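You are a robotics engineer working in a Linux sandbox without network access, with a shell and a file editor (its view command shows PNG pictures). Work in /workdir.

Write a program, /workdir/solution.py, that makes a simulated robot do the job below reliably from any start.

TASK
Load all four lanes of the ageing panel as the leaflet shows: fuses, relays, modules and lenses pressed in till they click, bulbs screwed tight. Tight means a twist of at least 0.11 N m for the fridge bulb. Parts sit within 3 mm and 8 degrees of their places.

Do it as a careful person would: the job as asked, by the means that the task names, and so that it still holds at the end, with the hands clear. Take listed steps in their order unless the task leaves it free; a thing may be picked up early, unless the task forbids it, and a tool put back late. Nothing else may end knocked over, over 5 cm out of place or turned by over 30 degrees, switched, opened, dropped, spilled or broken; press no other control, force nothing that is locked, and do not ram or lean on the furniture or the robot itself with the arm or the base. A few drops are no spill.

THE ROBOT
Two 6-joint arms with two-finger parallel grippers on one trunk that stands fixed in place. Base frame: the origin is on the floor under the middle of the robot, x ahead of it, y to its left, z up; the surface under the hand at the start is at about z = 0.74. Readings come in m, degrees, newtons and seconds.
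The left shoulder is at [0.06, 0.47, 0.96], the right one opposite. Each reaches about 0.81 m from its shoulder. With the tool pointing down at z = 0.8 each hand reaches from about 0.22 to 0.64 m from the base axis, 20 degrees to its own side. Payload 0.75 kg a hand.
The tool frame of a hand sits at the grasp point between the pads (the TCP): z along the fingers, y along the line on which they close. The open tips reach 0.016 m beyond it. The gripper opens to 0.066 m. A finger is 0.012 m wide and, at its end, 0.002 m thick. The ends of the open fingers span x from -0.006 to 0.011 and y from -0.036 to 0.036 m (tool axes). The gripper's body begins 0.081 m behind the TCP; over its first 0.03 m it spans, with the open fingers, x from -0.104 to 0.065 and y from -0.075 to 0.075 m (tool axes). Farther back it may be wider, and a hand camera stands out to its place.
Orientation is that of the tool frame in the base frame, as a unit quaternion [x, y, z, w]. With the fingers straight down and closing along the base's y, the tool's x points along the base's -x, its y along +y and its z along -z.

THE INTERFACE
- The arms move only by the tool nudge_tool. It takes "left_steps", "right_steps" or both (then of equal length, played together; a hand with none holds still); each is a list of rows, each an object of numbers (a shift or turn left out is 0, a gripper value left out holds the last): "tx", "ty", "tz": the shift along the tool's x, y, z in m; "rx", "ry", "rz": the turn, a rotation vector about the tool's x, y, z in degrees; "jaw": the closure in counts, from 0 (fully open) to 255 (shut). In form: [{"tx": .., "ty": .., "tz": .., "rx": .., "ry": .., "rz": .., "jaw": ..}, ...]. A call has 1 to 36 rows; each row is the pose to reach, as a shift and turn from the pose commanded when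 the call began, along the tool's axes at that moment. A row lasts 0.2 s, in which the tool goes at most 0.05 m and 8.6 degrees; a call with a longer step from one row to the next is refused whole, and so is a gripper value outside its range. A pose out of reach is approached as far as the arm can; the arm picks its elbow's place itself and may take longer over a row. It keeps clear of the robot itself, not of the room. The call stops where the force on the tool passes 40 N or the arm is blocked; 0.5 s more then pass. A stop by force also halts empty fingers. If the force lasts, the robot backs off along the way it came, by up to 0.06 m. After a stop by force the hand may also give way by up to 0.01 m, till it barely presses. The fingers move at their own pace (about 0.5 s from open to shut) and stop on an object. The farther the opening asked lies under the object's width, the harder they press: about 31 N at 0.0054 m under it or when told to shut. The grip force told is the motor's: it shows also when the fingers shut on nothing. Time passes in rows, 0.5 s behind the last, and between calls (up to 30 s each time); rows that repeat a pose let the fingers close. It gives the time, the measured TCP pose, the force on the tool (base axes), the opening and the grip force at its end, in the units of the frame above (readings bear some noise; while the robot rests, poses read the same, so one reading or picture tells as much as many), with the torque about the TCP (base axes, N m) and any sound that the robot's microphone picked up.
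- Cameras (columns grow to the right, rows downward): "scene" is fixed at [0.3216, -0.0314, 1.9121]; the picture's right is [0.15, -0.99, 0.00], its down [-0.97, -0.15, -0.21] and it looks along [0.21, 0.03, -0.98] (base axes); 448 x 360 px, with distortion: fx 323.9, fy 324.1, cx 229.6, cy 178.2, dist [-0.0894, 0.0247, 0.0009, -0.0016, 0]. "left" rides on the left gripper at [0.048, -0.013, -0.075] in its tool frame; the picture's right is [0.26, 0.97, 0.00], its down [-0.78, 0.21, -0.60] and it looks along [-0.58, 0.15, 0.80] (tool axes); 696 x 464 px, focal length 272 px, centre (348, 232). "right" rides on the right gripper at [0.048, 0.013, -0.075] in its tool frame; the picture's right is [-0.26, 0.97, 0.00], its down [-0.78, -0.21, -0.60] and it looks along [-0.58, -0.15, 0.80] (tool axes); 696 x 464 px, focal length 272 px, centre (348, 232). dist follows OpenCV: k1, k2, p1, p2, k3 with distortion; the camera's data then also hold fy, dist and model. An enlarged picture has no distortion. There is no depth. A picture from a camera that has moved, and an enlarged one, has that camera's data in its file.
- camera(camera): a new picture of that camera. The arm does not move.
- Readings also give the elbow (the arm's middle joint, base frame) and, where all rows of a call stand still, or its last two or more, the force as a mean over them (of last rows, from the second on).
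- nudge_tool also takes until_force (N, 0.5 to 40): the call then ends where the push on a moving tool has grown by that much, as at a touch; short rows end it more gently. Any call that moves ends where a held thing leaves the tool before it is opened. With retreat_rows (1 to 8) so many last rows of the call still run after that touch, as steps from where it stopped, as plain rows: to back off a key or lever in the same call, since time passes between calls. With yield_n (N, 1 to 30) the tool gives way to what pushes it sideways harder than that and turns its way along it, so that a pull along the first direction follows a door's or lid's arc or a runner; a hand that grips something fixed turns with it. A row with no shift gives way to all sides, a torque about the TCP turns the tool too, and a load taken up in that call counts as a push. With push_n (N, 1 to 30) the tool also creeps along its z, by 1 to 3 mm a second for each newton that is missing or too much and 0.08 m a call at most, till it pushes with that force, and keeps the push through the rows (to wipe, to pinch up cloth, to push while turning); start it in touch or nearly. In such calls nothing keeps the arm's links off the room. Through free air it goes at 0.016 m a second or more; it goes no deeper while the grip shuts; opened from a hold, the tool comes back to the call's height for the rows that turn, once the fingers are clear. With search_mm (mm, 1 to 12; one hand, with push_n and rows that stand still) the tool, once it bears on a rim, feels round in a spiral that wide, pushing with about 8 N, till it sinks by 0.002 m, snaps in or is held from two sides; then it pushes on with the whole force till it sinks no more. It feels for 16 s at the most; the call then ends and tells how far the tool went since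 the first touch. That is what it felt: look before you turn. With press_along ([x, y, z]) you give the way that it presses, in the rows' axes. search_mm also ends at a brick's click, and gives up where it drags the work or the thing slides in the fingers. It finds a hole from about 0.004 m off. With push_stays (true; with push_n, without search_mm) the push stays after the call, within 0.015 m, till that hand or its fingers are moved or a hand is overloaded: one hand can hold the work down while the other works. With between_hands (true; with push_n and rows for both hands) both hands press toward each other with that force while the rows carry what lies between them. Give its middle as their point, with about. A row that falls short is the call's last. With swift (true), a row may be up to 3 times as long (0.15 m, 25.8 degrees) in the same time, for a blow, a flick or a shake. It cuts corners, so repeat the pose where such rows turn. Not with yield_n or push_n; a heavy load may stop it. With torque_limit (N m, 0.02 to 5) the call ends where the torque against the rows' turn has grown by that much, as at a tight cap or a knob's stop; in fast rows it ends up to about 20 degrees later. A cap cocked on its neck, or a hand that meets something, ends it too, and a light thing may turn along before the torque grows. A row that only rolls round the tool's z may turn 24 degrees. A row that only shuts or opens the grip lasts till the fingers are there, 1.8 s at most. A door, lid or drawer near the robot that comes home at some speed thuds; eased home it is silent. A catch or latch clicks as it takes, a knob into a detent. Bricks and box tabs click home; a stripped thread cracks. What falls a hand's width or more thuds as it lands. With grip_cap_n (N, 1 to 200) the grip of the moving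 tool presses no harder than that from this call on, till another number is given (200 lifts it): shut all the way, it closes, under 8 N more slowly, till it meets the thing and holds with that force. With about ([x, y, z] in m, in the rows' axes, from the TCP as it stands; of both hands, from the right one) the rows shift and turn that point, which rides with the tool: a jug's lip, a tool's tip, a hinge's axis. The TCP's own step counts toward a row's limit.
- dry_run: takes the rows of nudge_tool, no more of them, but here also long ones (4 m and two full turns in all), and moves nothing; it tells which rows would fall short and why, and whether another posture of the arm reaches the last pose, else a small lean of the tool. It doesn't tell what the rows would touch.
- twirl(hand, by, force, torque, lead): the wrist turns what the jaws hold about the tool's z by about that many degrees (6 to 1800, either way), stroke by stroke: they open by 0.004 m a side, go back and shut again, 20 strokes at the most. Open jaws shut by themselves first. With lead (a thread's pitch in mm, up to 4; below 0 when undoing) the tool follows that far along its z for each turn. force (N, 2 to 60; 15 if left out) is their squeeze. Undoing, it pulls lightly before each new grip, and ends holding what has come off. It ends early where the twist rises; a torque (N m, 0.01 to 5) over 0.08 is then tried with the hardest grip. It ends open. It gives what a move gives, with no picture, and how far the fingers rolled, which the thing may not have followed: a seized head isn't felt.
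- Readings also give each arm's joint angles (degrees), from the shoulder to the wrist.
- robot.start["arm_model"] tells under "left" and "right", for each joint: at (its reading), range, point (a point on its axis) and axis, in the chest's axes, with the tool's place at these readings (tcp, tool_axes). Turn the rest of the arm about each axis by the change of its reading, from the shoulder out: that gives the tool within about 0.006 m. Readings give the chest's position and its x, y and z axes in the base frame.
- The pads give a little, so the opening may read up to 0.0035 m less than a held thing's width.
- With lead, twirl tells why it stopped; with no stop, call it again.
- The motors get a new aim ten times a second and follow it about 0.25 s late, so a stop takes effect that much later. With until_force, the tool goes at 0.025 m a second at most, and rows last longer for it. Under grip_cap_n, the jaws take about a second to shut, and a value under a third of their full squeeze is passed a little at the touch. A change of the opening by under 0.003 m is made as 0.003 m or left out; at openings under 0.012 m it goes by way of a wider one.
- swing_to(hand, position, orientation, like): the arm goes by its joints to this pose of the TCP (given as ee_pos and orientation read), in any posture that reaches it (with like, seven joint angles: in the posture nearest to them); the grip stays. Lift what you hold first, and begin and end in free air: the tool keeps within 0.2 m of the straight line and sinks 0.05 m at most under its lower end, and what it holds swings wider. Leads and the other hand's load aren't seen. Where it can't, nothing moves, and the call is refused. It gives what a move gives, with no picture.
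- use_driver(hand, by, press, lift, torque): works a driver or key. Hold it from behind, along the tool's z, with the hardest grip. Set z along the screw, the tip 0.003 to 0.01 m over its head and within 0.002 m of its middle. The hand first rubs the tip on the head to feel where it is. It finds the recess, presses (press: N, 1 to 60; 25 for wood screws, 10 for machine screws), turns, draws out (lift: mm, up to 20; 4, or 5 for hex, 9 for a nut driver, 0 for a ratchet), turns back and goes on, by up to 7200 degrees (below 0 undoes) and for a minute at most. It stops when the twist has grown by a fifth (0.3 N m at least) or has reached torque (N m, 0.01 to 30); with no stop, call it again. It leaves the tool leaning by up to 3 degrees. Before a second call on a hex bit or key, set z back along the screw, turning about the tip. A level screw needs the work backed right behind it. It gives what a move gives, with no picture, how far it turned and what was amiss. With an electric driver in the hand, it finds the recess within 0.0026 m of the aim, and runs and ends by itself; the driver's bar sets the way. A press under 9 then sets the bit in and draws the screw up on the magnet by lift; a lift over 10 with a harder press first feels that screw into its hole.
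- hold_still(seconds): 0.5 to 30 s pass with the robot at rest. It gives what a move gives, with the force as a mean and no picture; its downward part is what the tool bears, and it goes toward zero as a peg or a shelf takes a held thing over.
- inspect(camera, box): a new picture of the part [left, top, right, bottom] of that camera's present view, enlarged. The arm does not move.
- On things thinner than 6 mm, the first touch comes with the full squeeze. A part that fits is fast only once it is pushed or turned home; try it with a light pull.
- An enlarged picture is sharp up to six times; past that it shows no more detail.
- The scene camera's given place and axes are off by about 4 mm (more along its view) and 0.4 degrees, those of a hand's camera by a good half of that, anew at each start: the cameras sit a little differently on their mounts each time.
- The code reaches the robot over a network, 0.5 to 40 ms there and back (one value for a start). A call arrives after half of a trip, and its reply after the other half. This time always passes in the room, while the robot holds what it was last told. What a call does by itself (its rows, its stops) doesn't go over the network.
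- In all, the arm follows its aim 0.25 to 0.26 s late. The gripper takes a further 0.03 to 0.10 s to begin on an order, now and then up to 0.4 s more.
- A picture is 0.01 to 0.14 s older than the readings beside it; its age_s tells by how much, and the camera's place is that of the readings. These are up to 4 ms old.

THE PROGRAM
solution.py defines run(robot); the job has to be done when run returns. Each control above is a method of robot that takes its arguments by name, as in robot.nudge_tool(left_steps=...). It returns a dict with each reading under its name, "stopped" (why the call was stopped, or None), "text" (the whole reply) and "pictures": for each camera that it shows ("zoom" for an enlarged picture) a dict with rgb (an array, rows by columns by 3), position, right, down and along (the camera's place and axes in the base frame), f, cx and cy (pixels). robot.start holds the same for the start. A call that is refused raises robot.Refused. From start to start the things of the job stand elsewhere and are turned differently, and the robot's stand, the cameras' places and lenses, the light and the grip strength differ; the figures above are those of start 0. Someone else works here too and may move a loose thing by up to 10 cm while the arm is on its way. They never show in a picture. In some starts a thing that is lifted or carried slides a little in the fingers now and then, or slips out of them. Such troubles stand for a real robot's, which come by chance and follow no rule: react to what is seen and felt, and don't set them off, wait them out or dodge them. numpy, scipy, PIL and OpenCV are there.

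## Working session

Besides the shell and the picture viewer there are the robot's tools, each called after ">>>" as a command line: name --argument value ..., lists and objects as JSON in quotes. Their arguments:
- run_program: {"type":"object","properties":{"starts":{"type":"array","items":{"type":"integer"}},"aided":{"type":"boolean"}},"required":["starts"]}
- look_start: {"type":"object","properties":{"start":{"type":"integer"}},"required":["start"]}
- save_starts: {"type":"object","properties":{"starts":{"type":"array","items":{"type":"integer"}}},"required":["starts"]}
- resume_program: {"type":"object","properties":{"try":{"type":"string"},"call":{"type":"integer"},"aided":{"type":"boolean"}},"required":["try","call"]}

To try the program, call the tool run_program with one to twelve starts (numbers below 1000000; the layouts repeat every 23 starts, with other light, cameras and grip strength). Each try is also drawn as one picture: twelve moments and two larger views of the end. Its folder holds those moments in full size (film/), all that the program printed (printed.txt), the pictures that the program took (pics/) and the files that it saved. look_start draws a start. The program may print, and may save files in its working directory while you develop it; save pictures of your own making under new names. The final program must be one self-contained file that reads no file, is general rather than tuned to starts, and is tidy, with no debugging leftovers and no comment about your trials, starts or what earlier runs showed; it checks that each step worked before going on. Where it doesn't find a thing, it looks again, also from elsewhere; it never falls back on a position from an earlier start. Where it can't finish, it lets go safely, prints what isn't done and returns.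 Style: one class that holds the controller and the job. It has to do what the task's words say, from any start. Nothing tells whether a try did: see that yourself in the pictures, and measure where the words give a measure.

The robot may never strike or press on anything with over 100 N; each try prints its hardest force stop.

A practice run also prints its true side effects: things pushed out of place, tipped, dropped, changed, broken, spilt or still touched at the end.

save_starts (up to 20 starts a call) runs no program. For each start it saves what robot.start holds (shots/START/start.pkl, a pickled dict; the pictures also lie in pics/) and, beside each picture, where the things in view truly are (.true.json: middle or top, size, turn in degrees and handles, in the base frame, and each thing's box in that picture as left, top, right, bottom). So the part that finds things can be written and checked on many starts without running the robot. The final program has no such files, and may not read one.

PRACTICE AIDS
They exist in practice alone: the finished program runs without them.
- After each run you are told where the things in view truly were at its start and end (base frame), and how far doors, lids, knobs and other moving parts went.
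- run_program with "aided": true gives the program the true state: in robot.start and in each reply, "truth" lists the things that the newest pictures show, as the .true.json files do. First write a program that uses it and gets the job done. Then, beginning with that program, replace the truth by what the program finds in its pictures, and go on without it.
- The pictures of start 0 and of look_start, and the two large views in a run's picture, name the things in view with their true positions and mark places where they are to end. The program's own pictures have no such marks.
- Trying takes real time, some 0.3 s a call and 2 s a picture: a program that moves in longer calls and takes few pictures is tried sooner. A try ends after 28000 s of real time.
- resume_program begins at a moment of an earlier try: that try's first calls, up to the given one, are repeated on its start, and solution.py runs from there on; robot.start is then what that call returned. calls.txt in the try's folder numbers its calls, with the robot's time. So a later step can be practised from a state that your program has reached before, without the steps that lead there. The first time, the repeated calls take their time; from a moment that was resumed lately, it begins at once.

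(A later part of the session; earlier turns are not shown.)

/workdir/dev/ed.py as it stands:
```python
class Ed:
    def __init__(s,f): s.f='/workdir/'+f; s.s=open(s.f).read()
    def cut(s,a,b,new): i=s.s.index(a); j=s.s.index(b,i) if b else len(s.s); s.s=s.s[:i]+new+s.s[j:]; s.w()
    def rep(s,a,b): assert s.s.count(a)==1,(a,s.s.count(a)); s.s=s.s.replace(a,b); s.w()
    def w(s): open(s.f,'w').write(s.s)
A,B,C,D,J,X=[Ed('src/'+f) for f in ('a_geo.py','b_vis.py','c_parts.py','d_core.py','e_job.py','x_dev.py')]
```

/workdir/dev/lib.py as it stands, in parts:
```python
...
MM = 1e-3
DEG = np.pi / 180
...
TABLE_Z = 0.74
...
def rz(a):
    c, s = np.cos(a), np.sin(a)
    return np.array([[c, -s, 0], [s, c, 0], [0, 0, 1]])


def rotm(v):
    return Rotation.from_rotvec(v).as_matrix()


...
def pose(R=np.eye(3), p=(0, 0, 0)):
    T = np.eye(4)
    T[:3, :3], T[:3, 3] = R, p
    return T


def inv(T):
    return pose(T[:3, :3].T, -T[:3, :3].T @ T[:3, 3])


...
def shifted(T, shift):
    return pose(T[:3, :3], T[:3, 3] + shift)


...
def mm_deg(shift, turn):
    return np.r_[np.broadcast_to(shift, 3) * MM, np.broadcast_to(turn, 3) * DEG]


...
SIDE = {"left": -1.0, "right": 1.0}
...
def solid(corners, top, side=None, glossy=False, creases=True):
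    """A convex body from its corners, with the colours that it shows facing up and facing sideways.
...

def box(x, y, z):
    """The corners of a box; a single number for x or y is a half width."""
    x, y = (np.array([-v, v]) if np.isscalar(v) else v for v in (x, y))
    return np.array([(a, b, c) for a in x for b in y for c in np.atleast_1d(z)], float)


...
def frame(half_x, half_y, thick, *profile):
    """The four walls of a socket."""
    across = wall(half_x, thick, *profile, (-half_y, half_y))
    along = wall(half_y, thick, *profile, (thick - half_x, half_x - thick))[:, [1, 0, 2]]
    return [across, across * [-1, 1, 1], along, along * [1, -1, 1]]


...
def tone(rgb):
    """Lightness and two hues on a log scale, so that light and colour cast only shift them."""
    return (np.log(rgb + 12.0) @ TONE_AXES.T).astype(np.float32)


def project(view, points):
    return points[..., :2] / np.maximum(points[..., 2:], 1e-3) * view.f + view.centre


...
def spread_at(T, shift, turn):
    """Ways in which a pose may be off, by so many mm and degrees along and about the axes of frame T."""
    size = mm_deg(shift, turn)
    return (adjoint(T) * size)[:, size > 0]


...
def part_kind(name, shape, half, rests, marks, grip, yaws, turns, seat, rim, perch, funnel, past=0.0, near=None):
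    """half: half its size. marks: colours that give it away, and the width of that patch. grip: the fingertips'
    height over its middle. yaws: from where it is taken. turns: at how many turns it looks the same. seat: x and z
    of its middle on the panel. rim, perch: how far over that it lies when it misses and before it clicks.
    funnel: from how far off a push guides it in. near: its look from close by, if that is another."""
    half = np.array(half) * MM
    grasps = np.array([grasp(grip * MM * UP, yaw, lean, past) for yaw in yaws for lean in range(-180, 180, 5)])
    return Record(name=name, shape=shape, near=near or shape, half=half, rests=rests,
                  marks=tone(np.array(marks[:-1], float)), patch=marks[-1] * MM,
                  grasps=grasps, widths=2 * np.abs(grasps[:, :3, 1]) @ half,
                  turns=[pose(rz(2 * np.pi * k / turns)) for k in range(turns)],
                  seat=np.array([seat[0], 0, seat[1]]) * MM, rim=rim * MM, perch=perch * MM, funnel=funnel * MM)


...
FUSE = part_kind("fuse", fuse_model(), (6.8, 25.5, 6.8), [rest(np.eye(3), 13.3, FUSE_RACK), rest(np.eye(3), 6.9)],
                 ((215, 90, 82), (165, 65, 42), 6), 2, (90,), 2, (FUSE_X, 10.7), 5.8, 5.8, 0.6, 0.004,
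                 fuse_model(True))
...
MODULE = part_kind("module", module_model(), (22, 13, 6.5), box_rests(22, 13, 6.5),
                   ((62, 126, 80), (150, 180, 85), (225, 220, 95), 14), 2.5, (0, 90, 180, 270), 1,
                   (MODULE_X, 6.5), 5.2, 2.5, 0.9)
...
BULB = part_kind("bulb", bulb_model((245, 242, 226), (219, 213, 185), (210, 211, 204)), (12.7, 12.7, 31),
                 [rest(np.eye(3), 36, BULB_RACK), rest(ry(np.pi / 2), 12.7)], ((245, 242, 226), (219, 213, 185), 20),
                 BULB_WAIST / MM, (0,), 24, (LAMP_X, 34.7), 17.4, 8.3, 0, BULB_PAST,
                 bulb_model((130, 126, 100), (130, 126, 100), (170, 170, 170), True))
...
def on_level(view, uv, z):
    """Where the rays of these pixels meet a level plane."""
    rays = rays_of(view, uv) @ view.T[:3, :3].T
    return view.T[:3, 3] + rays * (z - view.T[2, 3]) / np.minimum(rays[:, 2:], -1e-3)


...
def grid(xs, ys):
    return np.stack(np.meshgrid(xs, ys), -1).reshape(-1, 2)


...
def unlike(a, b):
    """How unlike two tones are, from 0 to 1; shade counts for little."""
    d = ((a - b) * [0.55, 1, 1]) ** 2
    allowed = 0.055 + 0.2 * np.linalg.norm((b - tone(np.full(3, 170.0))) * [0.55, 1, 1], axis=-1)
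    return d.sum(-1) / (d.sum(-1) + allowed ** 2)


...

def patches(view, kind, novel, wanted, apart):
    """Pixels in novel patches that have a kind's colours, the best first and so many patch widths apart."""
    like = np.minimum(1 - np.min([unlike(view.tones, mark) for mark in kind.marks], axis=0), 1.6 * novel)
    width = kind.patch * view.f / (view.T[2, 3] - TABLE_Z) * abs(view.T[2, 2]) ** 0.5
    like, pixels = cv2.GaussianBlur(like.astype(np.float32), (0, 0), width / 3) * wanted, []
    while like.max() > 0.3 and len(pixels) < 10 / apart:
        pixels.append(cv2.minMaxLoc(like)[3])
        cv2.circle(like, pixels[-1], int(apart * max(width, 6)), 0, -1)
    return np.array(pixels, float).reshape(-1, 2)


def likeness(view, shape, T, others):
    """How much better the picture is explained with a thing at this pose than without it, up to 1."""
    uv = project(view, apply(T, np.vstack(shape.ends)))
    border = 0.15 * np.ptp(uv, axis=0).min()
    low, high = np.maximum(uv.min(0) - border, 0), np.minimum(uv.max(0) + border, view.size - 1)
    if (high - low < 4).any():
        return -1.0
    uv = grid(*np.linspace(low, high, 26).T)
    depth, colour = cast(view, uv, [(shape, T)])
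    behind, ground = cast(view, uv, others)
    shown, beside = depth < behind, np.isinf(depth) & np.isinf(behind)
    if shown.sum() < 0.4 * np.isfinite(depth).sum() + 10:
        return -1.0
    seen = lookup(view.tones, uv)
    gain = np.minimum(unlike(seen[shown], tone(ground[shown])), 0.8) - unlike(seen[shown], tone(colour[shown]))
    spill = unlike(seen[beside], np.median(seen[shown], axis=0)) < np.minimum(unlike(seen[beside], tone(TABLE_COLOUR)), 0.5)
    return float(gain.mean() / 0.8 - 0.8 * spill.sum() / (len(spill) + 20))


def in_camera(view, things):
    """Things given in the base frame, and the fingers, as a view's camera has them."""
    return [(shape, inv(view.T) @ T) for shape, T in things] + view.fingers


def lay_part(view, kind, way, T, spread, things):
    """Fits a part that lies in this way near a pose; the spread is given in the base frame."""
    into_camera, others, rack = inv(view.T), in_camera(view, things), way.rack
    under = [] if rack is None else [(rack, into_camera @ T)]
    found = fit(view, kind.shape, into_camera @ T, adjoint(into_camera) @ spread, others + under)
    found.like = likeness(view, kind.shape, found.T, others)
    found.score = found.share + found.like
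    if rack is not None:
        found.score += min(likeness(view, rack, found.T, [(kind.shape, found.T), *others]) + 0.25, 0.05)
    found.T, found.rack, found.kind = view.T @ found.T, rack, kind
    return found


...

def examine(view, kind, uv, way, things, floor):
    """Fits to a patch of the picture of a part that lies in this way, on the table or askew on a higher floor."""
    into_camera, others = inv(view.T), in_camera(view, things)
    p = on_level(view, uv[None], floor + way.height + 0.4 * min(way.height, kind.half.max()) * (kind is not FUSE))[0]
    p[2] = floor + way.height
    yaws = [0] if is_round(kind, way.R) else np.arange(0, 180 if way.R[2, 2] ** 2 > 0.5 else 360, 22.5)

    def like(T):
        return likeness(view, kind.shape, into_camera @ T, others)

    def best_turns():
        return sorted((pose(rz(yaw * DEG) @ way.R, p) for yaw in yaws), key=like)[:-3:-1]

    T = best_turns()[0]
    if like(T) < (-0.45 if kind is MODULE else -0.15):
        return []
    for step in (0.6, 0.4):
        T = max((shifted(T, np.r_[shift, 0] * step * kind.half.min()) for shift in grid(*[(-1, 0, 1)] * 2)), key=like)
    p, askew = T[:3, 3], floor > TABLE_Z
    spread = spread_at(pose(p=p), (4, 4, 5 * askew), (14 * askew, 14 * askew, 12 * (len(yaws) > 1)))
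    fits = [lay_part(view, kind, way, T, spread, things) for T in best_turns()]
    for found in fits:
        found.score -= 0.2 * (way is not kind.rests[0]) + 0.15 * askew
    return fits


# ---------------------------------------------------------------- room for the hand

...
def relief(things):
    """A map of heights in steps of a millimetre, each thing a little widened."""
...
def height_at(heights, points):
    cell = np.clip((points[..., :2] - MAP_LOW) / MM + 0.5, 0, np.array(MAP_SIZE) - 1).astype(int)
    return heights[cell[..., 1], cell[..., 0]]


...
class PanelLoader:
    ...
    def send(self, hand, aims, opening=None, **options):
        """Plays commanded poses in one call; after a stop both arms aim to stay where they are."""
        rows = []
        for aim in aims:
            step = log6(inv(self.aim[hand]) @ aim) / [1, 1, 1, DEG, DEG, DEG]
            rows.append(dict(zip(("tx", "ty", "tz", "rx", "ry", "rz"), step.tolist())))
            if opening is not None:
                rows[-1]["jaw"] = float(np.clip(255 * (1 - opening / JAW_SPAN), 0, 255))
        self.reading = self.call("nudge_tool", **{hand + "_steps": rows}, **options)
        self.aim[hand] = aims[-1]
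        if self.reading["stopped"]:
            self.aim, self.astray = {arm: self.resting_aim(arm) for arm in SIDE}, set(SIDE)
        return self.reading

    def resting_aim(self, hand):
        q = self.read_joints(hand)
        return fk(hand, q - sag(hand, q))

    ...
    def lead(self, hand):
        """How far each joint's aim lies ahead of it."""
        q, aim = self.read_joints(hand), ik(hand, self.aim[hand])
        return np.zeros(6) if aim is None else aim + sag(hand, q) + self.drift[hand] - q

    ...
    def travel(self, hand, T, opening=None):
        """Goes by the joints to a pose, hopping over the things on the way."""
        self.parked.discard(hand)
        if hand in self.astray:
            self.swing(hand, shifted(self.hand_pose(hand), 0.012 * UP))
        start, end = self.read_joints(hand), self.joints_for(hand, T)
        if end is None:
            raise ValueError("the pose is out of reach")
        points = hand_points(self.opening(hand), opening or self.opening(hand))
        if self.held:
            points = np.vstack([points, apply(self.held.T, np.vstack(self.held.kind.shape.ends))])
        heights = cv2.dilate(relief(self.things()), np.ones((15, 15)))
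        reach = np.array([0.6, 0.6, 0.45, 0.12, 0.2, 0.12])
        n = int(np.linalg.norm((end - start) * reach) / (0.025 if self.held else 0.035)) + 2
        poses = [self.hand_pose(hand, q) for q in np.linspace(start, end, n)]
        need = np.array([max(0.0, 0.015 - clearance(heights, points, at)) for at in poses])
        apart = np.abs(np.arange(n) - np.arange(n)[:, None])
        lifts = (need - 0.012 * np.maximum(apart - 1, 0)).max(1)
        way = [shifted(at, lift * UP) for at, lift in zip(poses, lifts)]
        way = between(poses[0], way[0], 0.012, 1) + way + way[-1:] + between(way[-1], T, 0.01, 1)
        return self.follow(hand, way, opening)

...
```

```bash
cd /workdir; cp -r src dev/src_044; cat > /tmp/e1.py <<'EOF'
from ed import *
D.rep('''        """Plays commanded poses in one call; after a stop both arms aim to stay where they are."""''',
'''        """Plays commanded poses in one call; after a stop or a row that falls short, the aims are uncertain."""''')
D.rep('''            self.aim, self.astray = {arm: self.resting_aim(arm) for arm in SIDE}, set(SIDE)
''','''            self.aim, self.astray = {arm: self.resting_aim(arm) for arm in SIDE}, set(SIDE)
        elif "out of reach" in self.reading["text"]:
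            self.astray.add(hand)
''')
D.rep('''        if hand in self.astray:
''','''        if hand in self.astray or np.abs(self.lead(hand)).max() > 2.5 * DEG:
''')
B.rep('''def box(x, y, z):''','''def surface(shape, count=800):
    """Points spread evenly over a model's outside, each with its normal and the number of its solid."""
    hulls = [ConvexHull(body.V) for body in shape.solids]
    corners = np.vstack([hull.points[hull.simplices] for hull in hulls])
    areas = np.linalg.norm(np.cross(corners[:, 1] - corners[:, 0], corners[:, 2] - corners[:, 0]), axis=1)
    k = np.searchsorted(np.cumsum(areas) / areas.sum(), (np.arange(count) + 0.5) / count)
    points = (np.random.default_rng(0).dirichlet(np.ones(3), count)[..., None] * corners[k]).sum(1)
    normals = np.vstack([hull.equations[:, :3] for hull in hulls])[k]
    solids = np.repeat(np.arange(len(hulls)), [len(hull.simplices) for hull in hulls])[k]
    outside = np.c_[points + 0.01 * MM * normals, np.ones(count)]
    bare = np.all([(outside @ body.planes.T).max(1) > 0 for body in shape.solids], axis=0)
    return Record(points=points[bare], normals=normals[bare], solids=solids[bare])


def box(x, y, z):''')
C.rep("return Record(name=name, shape=shape, near=near or shape, half=half, rests=rests,","return Record(name=name, shape=shape, near=near or shape, surface=surface(shape), half=half, rests=rests,")
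C.rep('''def lay_part(view, kind, way, T, spread, things):
    """Fits a part that lies in this way near a pose; the spread is given in the base frame."""
    into_camera, others, rack = inv(view.T), in_camera(view, things), way.rack
''','''def lay_part(view, kind, rack, T, spread, things):
    """Fits a part near a pose, with its rack if it lies in one; the spread is given in the base frame."""
    into_camera, others = inv(view.T), in_camera(view, things)
''')
C.cut('def examine(','# ---------------------------------------------------------------- room for the hand','''def examine(view, kind, uv, things):
    """Fits to a patch of the picture of a part that lies in its usual way on the table or in its rack."""
    into_camera, others, way = inv(view.T), in_camera(view, things), kind.rests[0]
    p = on_level(view, uv[None], TABLE_Z + way.height + 0.4 * min(way.height, kind.half.max()) * (kind is not FUSE))[0]
    p[2] = TABLE_Z + way.height
    yaws = [0] if kind is BULB else np.arange(0, 180, 22.5)

    def like(T):
        return likeness(view, kind.shape, into_camera @ T, others)

    def best_turns():
        return sorted((pose(rz(yaw * DEG), p) for yaw in yaws), key=like)[:-3:-1]

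    T = best_turns()[0]
    if like(T) < (-0.45 if kind is MODULE else -0.15):
        return []
    for step in (0.6, 0.4):
        T = max((shifted(T, np.r_[shift, 0] * step * kind.half.min()) for shift in grid(*[(-1, 0, 1)] * 2)), key=like)
    p = T[:3, 3]
    spread = spread_at(pose(p=p), (4, 4, 0), (0, 0, 12 * (kind is not BULB)))
    return [lay_part(view, kind, way.rack, T, spread, things) for T in best_turns()]


def settle(view, kind, T, heights):
    """A part's pose, slid along the line of sight to the lowest place where it rests on what is below."""
    ray, points = T[:3, 3] - view.T[:3, 3], kind.surface.points @ T[:3, :3].T
    points[:, :2] *= np.maximum(1 - 3 * MM / (np.linalg.norm(points[:, :2], axis=1, keepdims=True) + 1e-9), 0)
    places = T[:3, 3] + (TABLE_Z + np.arange(0, 0.11, MM / 2) - T[2, 3])[:, None] * ray / min(ray[2], -1e-3)
    placed = places[:, None] + points
    return pose(T[:3, :3], places[np.argmax((placed[..., 2] > height_at(heights, placed)).all(1))])


def gains(view, kind, novel):
    """For each pixel and each solid of a part, how much better its colours suit there than the known things'."""
    shades = [[tone(body.side + t * (body.top - body.side)) for t in (0, 0.5, 1)] for body in kind.shape.solids]
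    return np.dstack([np.minimum(novel, 0.8) - np.min([unlike(view.tones, shade) for shade in some], axis=0)
                      for some in shades]).astype(np.float32)


def cover(view, kind, gain, R, p):
    """For many poses of a part in the camera's frame, the gain in all that it would cover."""
    points = kind.surface.points @ R.transpose(0, 2, 1) + p[:, None]
    facing = np.maximum(-(kind.surface.normals @ R.transpose(0, 2, 1) * points).sum(-1), 0)
    u, v = np.clip(project(view, points) + 0.5, 0, view.size - 1).astype(int).transpose(2, 0, 1)
    return 4 * (gain[v, u, kind.surface.solids] * facing).mean(1) / np.linalg.norm(p, axis=1)


def rummage(view, kind, uv, gain, things):
    """Fits to a patch of the picture of a part that may lie in any way on anything."""
    rng, heights, into_camera = np.random.default_rng(0), relief(things), inv(view.T)
    p = on_level(view, uv[None], TABLE_Z)[0]
    guesses = [into_camera @ settle(view, kind, pose(rz(yaw * DEG) @ way.R, p), heights)
               for way in kind.rests if way.rack is None for yaw in range(0, 360, 30)]

    def improve(T, shift, turn):
        moves = rng.normal(size=(120, 6)) * mm_deg((shift, shift, 0), turn) * np.linspace(0, 1.4, 120)[:, None]
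        R, p = rotm(moves[:, 3:]) @ T[:3, :3], T[:3, 3] + moves[:, :3]
        scores = cover(view, kind, gain, R, p) - 0.1 * (moves[:, 3:] ** 2).sum(1)
        return Record(T=pose(R[scores.argmax()], p[scores.argmax()]), score=scores.max())

    for shift, turn, kept in ((9, 9, 48), (4, 9, 24), (2, 6, 12), (1, 4, 8)):
        ranked = sorted((improve(T, shift, turn) for T in guesses), key=lambda found: -found.score)
        guesses = [into_camera @ settle(view, kind, view.T @ found.T, heights) for found in ranked[:kept]]
    fits = []
    for T in (view.T @ T for T in guesses if ranked[0].score > 0.12):
        across = rotm(np.cross(view.T[:3, 2], T[:3, 3] - view.T[:3, 3]) / np.linalg.norm((T - view.T)[:3, 3]))
        found = lay_part(view, kind, None, T, spread_at(pose(across @ view.T[:3, :3], T[:3, 3]), (2, 2, 0), 7), things)
        found.T, found.score = settle(view, kind, found.T, heights), found.score - 0.2
        fits.append(found)
    return fits


''')
C.cut('def patches(','def likeness(','''def patches(view, like, width, most, apart):
    """Pixels in the middle of patches of this width where a map is high: the best first, so many widths apart."""
    width *= view.f / (view.T[2, 3] - TABLE_Z) * abs(view.T[2, 2]) ** 0.5
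    like, pixels = cv2.GaussianBlur(like.astype(np.float32), (0, 0), width / 3), []
    while like.max() > 0.3 and len(pixels) < most:
        pixels.append(cv2.minMaxLoc(like)[3])
        cv2.circle(like, pixels[-1], int(apart * max(width, 6)), 0, -1)
    return np.array(pixels, float).reshape(-1, 2)


''')
EOF
grep -n "patches(" src/*.py dev/*.py | grep -v lib.py | head
```

```text
src/c_parts.py:180:def patches(view, kind, novel, wanted, apart):
src/e_job.py:24:            for pixel in patches(view, kind, novel, wanted, 0.5 if thorough else 1.2):
dev/det1.py:10:        for uv in patches(v,kind)[:8]:
dev/det2.py:6:        for uv in patches(v,kind)[:10]:
dev/t11.py:10:        ps=patches(v,kind); near=[(i,p) for i,p in enumerate(ps) if np.linalg.norm(p-uv)<30]
dev/t40.py:8:        for i,uv in enumerate(patches(v,kind)):
```

```bash
cd /workdir && wc -l src/*.py && cat mk.sh && cat /tmp/e1.py
```

```text
  147 src/a_geo.py
  256 src/b_vis.py
  337 src/c_parts.py
  375 src/d_core.py
  613 src/e_job.py
   75 src/x_dev.py
 1803 total
#!/bin/sh
cd /workdir; cat src/a_geo.py src/b_vis.py $(ls src/c_*.py 2>/dev/null) src/d_core.py $(ls src/e_*.py 2>/dev/null) src/x_dev.py > dev/lib.py; cat dev/lib.py "$@" > solution.py; python3 -m py_compile solution.py
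from ed import *
D.rep('''        """Plays commanded poses in one call; after a stop both arms aim to stay where they are."""''',
'''        """Plays commanded poses in one call; after a stop or a row that falls short, the aims are uncertain."""''')
D.rep('''            self.aim, self.astray = {arm: self.resting_aim(arm) for arm in SIDE}, set(SIDE)
''','''            self.aim, self.astray = {arm: self.resting_aim(arm) for arm in SIDE}, set(SIDE)
        elif "out of reach" in self.reading["text"]:
            self.astray.add(hand)
''')
D.rep('''        if hand in self.astray:
''','''        if hand in self.astray or np.abs(self.lead(hand)).max() > 2.5 * DEG:
''')
B.rep('''def box(x, y, z):''','''def surface(shape, count=800):
    """Points spread evenly over a model's outside, each with its normal and the number of its solid."""
    hulls = [ConvexHull(body.V) for body in shape.solids]
    corners = np.vstack([hull.points[hull.simplices] for hull in hulls])
    areas = np.linalg.norm(np.cross(corners[:, 1] - corners[:, 0], corners[:, 2] - corners[:, 0]), axis=1)
    k = np.searchsorted(np.cumsum(areas) / areas.sum(), (np.arange(count) + 0.5) / count)
    points = (np.random.default_rng(0).dirichlet(np.ones(3), count)[..., None] * corners[k]).sum(1)
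    normals = np.vstack([hull.equations[:, :3] for hull in hulls])[k]
    solids = np.repeat(np.arange(len(hulls)), [len(hull.simplices) for hull in hulls])[k]
    outside = np.c_[points + 0.01 * MM * normals, np.ones(count)]
    bare = np.all([(outside @ body.planes.T).max(1) > 0 for body in shape.solids], axis=0)
    return Record(points=points[bare], normals=normals[bare], solids=solids[bare])


def box(x, y, z):''')
C.rep("return Record(name=name, shape=shape, near=near or shape, half=half, rests=rests,","return Record(name=name, shape=shape, near=near or shape, surface=surface(shape), half=half, rests=rests,")
C.rep('''def lay_part(view, kind, way, T, spread, things):
    """Fits a part that lies in this way near a pose; the spread is given in the base frame."""
    into_camera, others, rack = inv(view.T), in_camera(view, things), way.rack
''','''def lay_part(view, kind, rack, T, spread, things):
    """Fits a part near a pose, with its rack if it lies in one; the spread is given in the base frame."""
    into_camera, others = inv(view.T), in_camera(view, things)
''')
C.cut('def examine(','# ---------------------------------------------------------------- room for the hand','''def examine(view, kind, uv, things):
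    """Fits to a patch of the picture of a part that lies in its usual way on the table or in its rack."""
    into_camera, others, way = inv(view.T), in_camera(view, things), kind.rests[0]
    p = on_level(view, uv[None], TABLE_Z + way.height + 0.4 * min(way.height, kind.half.max()) * (kind is not FUSE))[0]
    p[2] = TABLE_Z + way.height
    yaws = [0] if kind is BULB else np.arange(0, 180, 22.5)

    def like(T):
        return likeness(view, kind.shape, into_camera @ T, others)

    def best_turns():
        return sorted((pose(rz(yaw * DEG), p) for yaw in yaws), key=like)[:-3:-1]

    T = best_turns()[0]
    if like(T) < (-0.45 if kind is MODULE else -0.15):
        return []
    for step in (0.6, 0.4):
        T = max((shifted(T, np.r_[shift, 0] * step * kind.half.min()) for shift in grid(*[(-1, 0, 1)] * 2)), key=like)
    p = T[:3, 3]
    spread = spread_at(pose(p=p), (4, 4, 0), (0, 0, 12 * (kind is not BULB)))
    return [lay_part(view, kind, way.rack, T, spread, things) for T in best_turns()]


def settle(view, kind, T, heights):
    """A part's pose, slid along the line of sight to the lowest place where it rests on what is below."""
    ray, points = T[:3, 3] - view.T[:3, 3], kind.surface.points @ T[:3, :3].T
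    points[:, :2] *= np.maximum(1 - 3 * MM / (np.linalg.norm(points[:, :2], axis=1, keepdims=True) + 1e-9), 0)
    places = T[:3, 3] + (TABLE_Z + np.arange(0, 0.11, MM / 2) - T[2, 3])[:, None] * ray / min(ray[2], -1e-3)
    placed = places[:, None] + points
    return pose(T[:3, :3], places[np.argmax((placed[..., 2] > height_at(heights, placed)).all(1))])


def gains(view, kind, novel):
    """For each pixel and each solid of a part, how much better its colours suit there than the known things'."""
    shades = [[tone(body.side + t * (body.top - body.side)) for t in (0, 0.5, 1)] for body in kind.shape.solids]
    return np.dstack([np.minimum(novel, 0.8) - np.min([unlike(view.tones, shade) for shade in some], axis=0)
                      for some in shades]).astype(np.float32)


def cover(view, kind, gain, R, p):
    """For many poses of a part in the camera's frame, the gain in all that it would cover."""
    points = kind.surface.points @ R.transpose(0, 2, 1) + p[:, None]
    facing = np.maximum(-(kind.surface.normals @ R.transpose(0, 2, 1) * points).sum(-1), 0)
    u, v = np.clip(project(view, points) + 0.5, 0, view.size - 1).astype(int).transpose(2, 0, 1)
    return 4 * (gain[v, u, kind.surface.solids] * facing).mean(1) / np.linalg.norm(p, axis=1)


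def rummage(view, kind, uv, gain, things):
    """Fits to a patch of the picture of a part that may lie in any way on anything."""
    rng, heights, into_camera = np.random.default_rng(0), relief(things), inv(view.T)
    p = on_level(view, uv[None], TABLE_Z)[0]
    guesses = [into_camera @ settle(view, kind, pose(rz(yaw * DEG) @ way.R, p), heights)
               for way in kind.rests if way.rack is None for yaw in range(0, 360, 30)]

    def improve(T, shift, turn):
        moves = rng.normal(size=(120, 6)) * mm_deg((shift, shift, 0), turn) * np.linspace(0, 1.4, 120)[:, None]
        R, p = rotm(moves[:, 3:]) @ T[:3, :3], T[:3, 3] + moves[:, :3]
        scores = cover(view, kind, gain, R, p) - 0.1 * (moves[:, 3:] ** 2).sum(1)
        return Record(T=pose(R[scores.argmax()], p[scores.argmax()]), score=scores.max())

    for shift, turn, kept in ((9, 9, 48), (4, 9, 24), (2, 6, 12), (1, 4, 8)):
        ranked = sorted((improve(T, shift, turn) for T in guesses), key=lambda found: -found.score)
        guesses = [into_camera @ settle(view, kind, view.T @ found.T, heights) for found in ranked[:kept]]
    fits = []
    for T in (view.T @ T for T in guesses if ranked[0].score > 0.12):
        across = rotm(np.cross(view.T[:3, 2], T[:3, 3] - view.T[:3, 3]) / np.linalg.norm((T - view.T)[:3, 3]))
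        found = lay_part(view, kind, None, T, spread_at(pose(across @ view.T[:3, :3], T[:3, 3]), (2, 2, 0), 7), things)
        found.T, found.score = settle(view, kind, found.T, heights), found.score - 0.2
        fits.append(found)
    return fits


''')
C.cut('def patches(','def likeness(','''def patches(view, like, width, most, apart):
    """Pixels in the middle of patches of this width where a map is high: the best first, so many widths apart."""
    width *= view.f / (view.T[2, 3] - TABLE_Z) * abs(view.T[2, 2]) ** 0.5
    like, pixels = cv2.GaussianBlur(like.astype(np.float32), (0, 0), width / 3), []
    while like.max() > 0.3 and len(pixels) < most:
        pixels.append(cv2.minMaxLoc(like)[3])
        cv2.circle(like, pixels[-1], int(apart * max(width, 6)), 0, -1)
    return np.array(pixels, float).reshape(-1, 2)


''')
```

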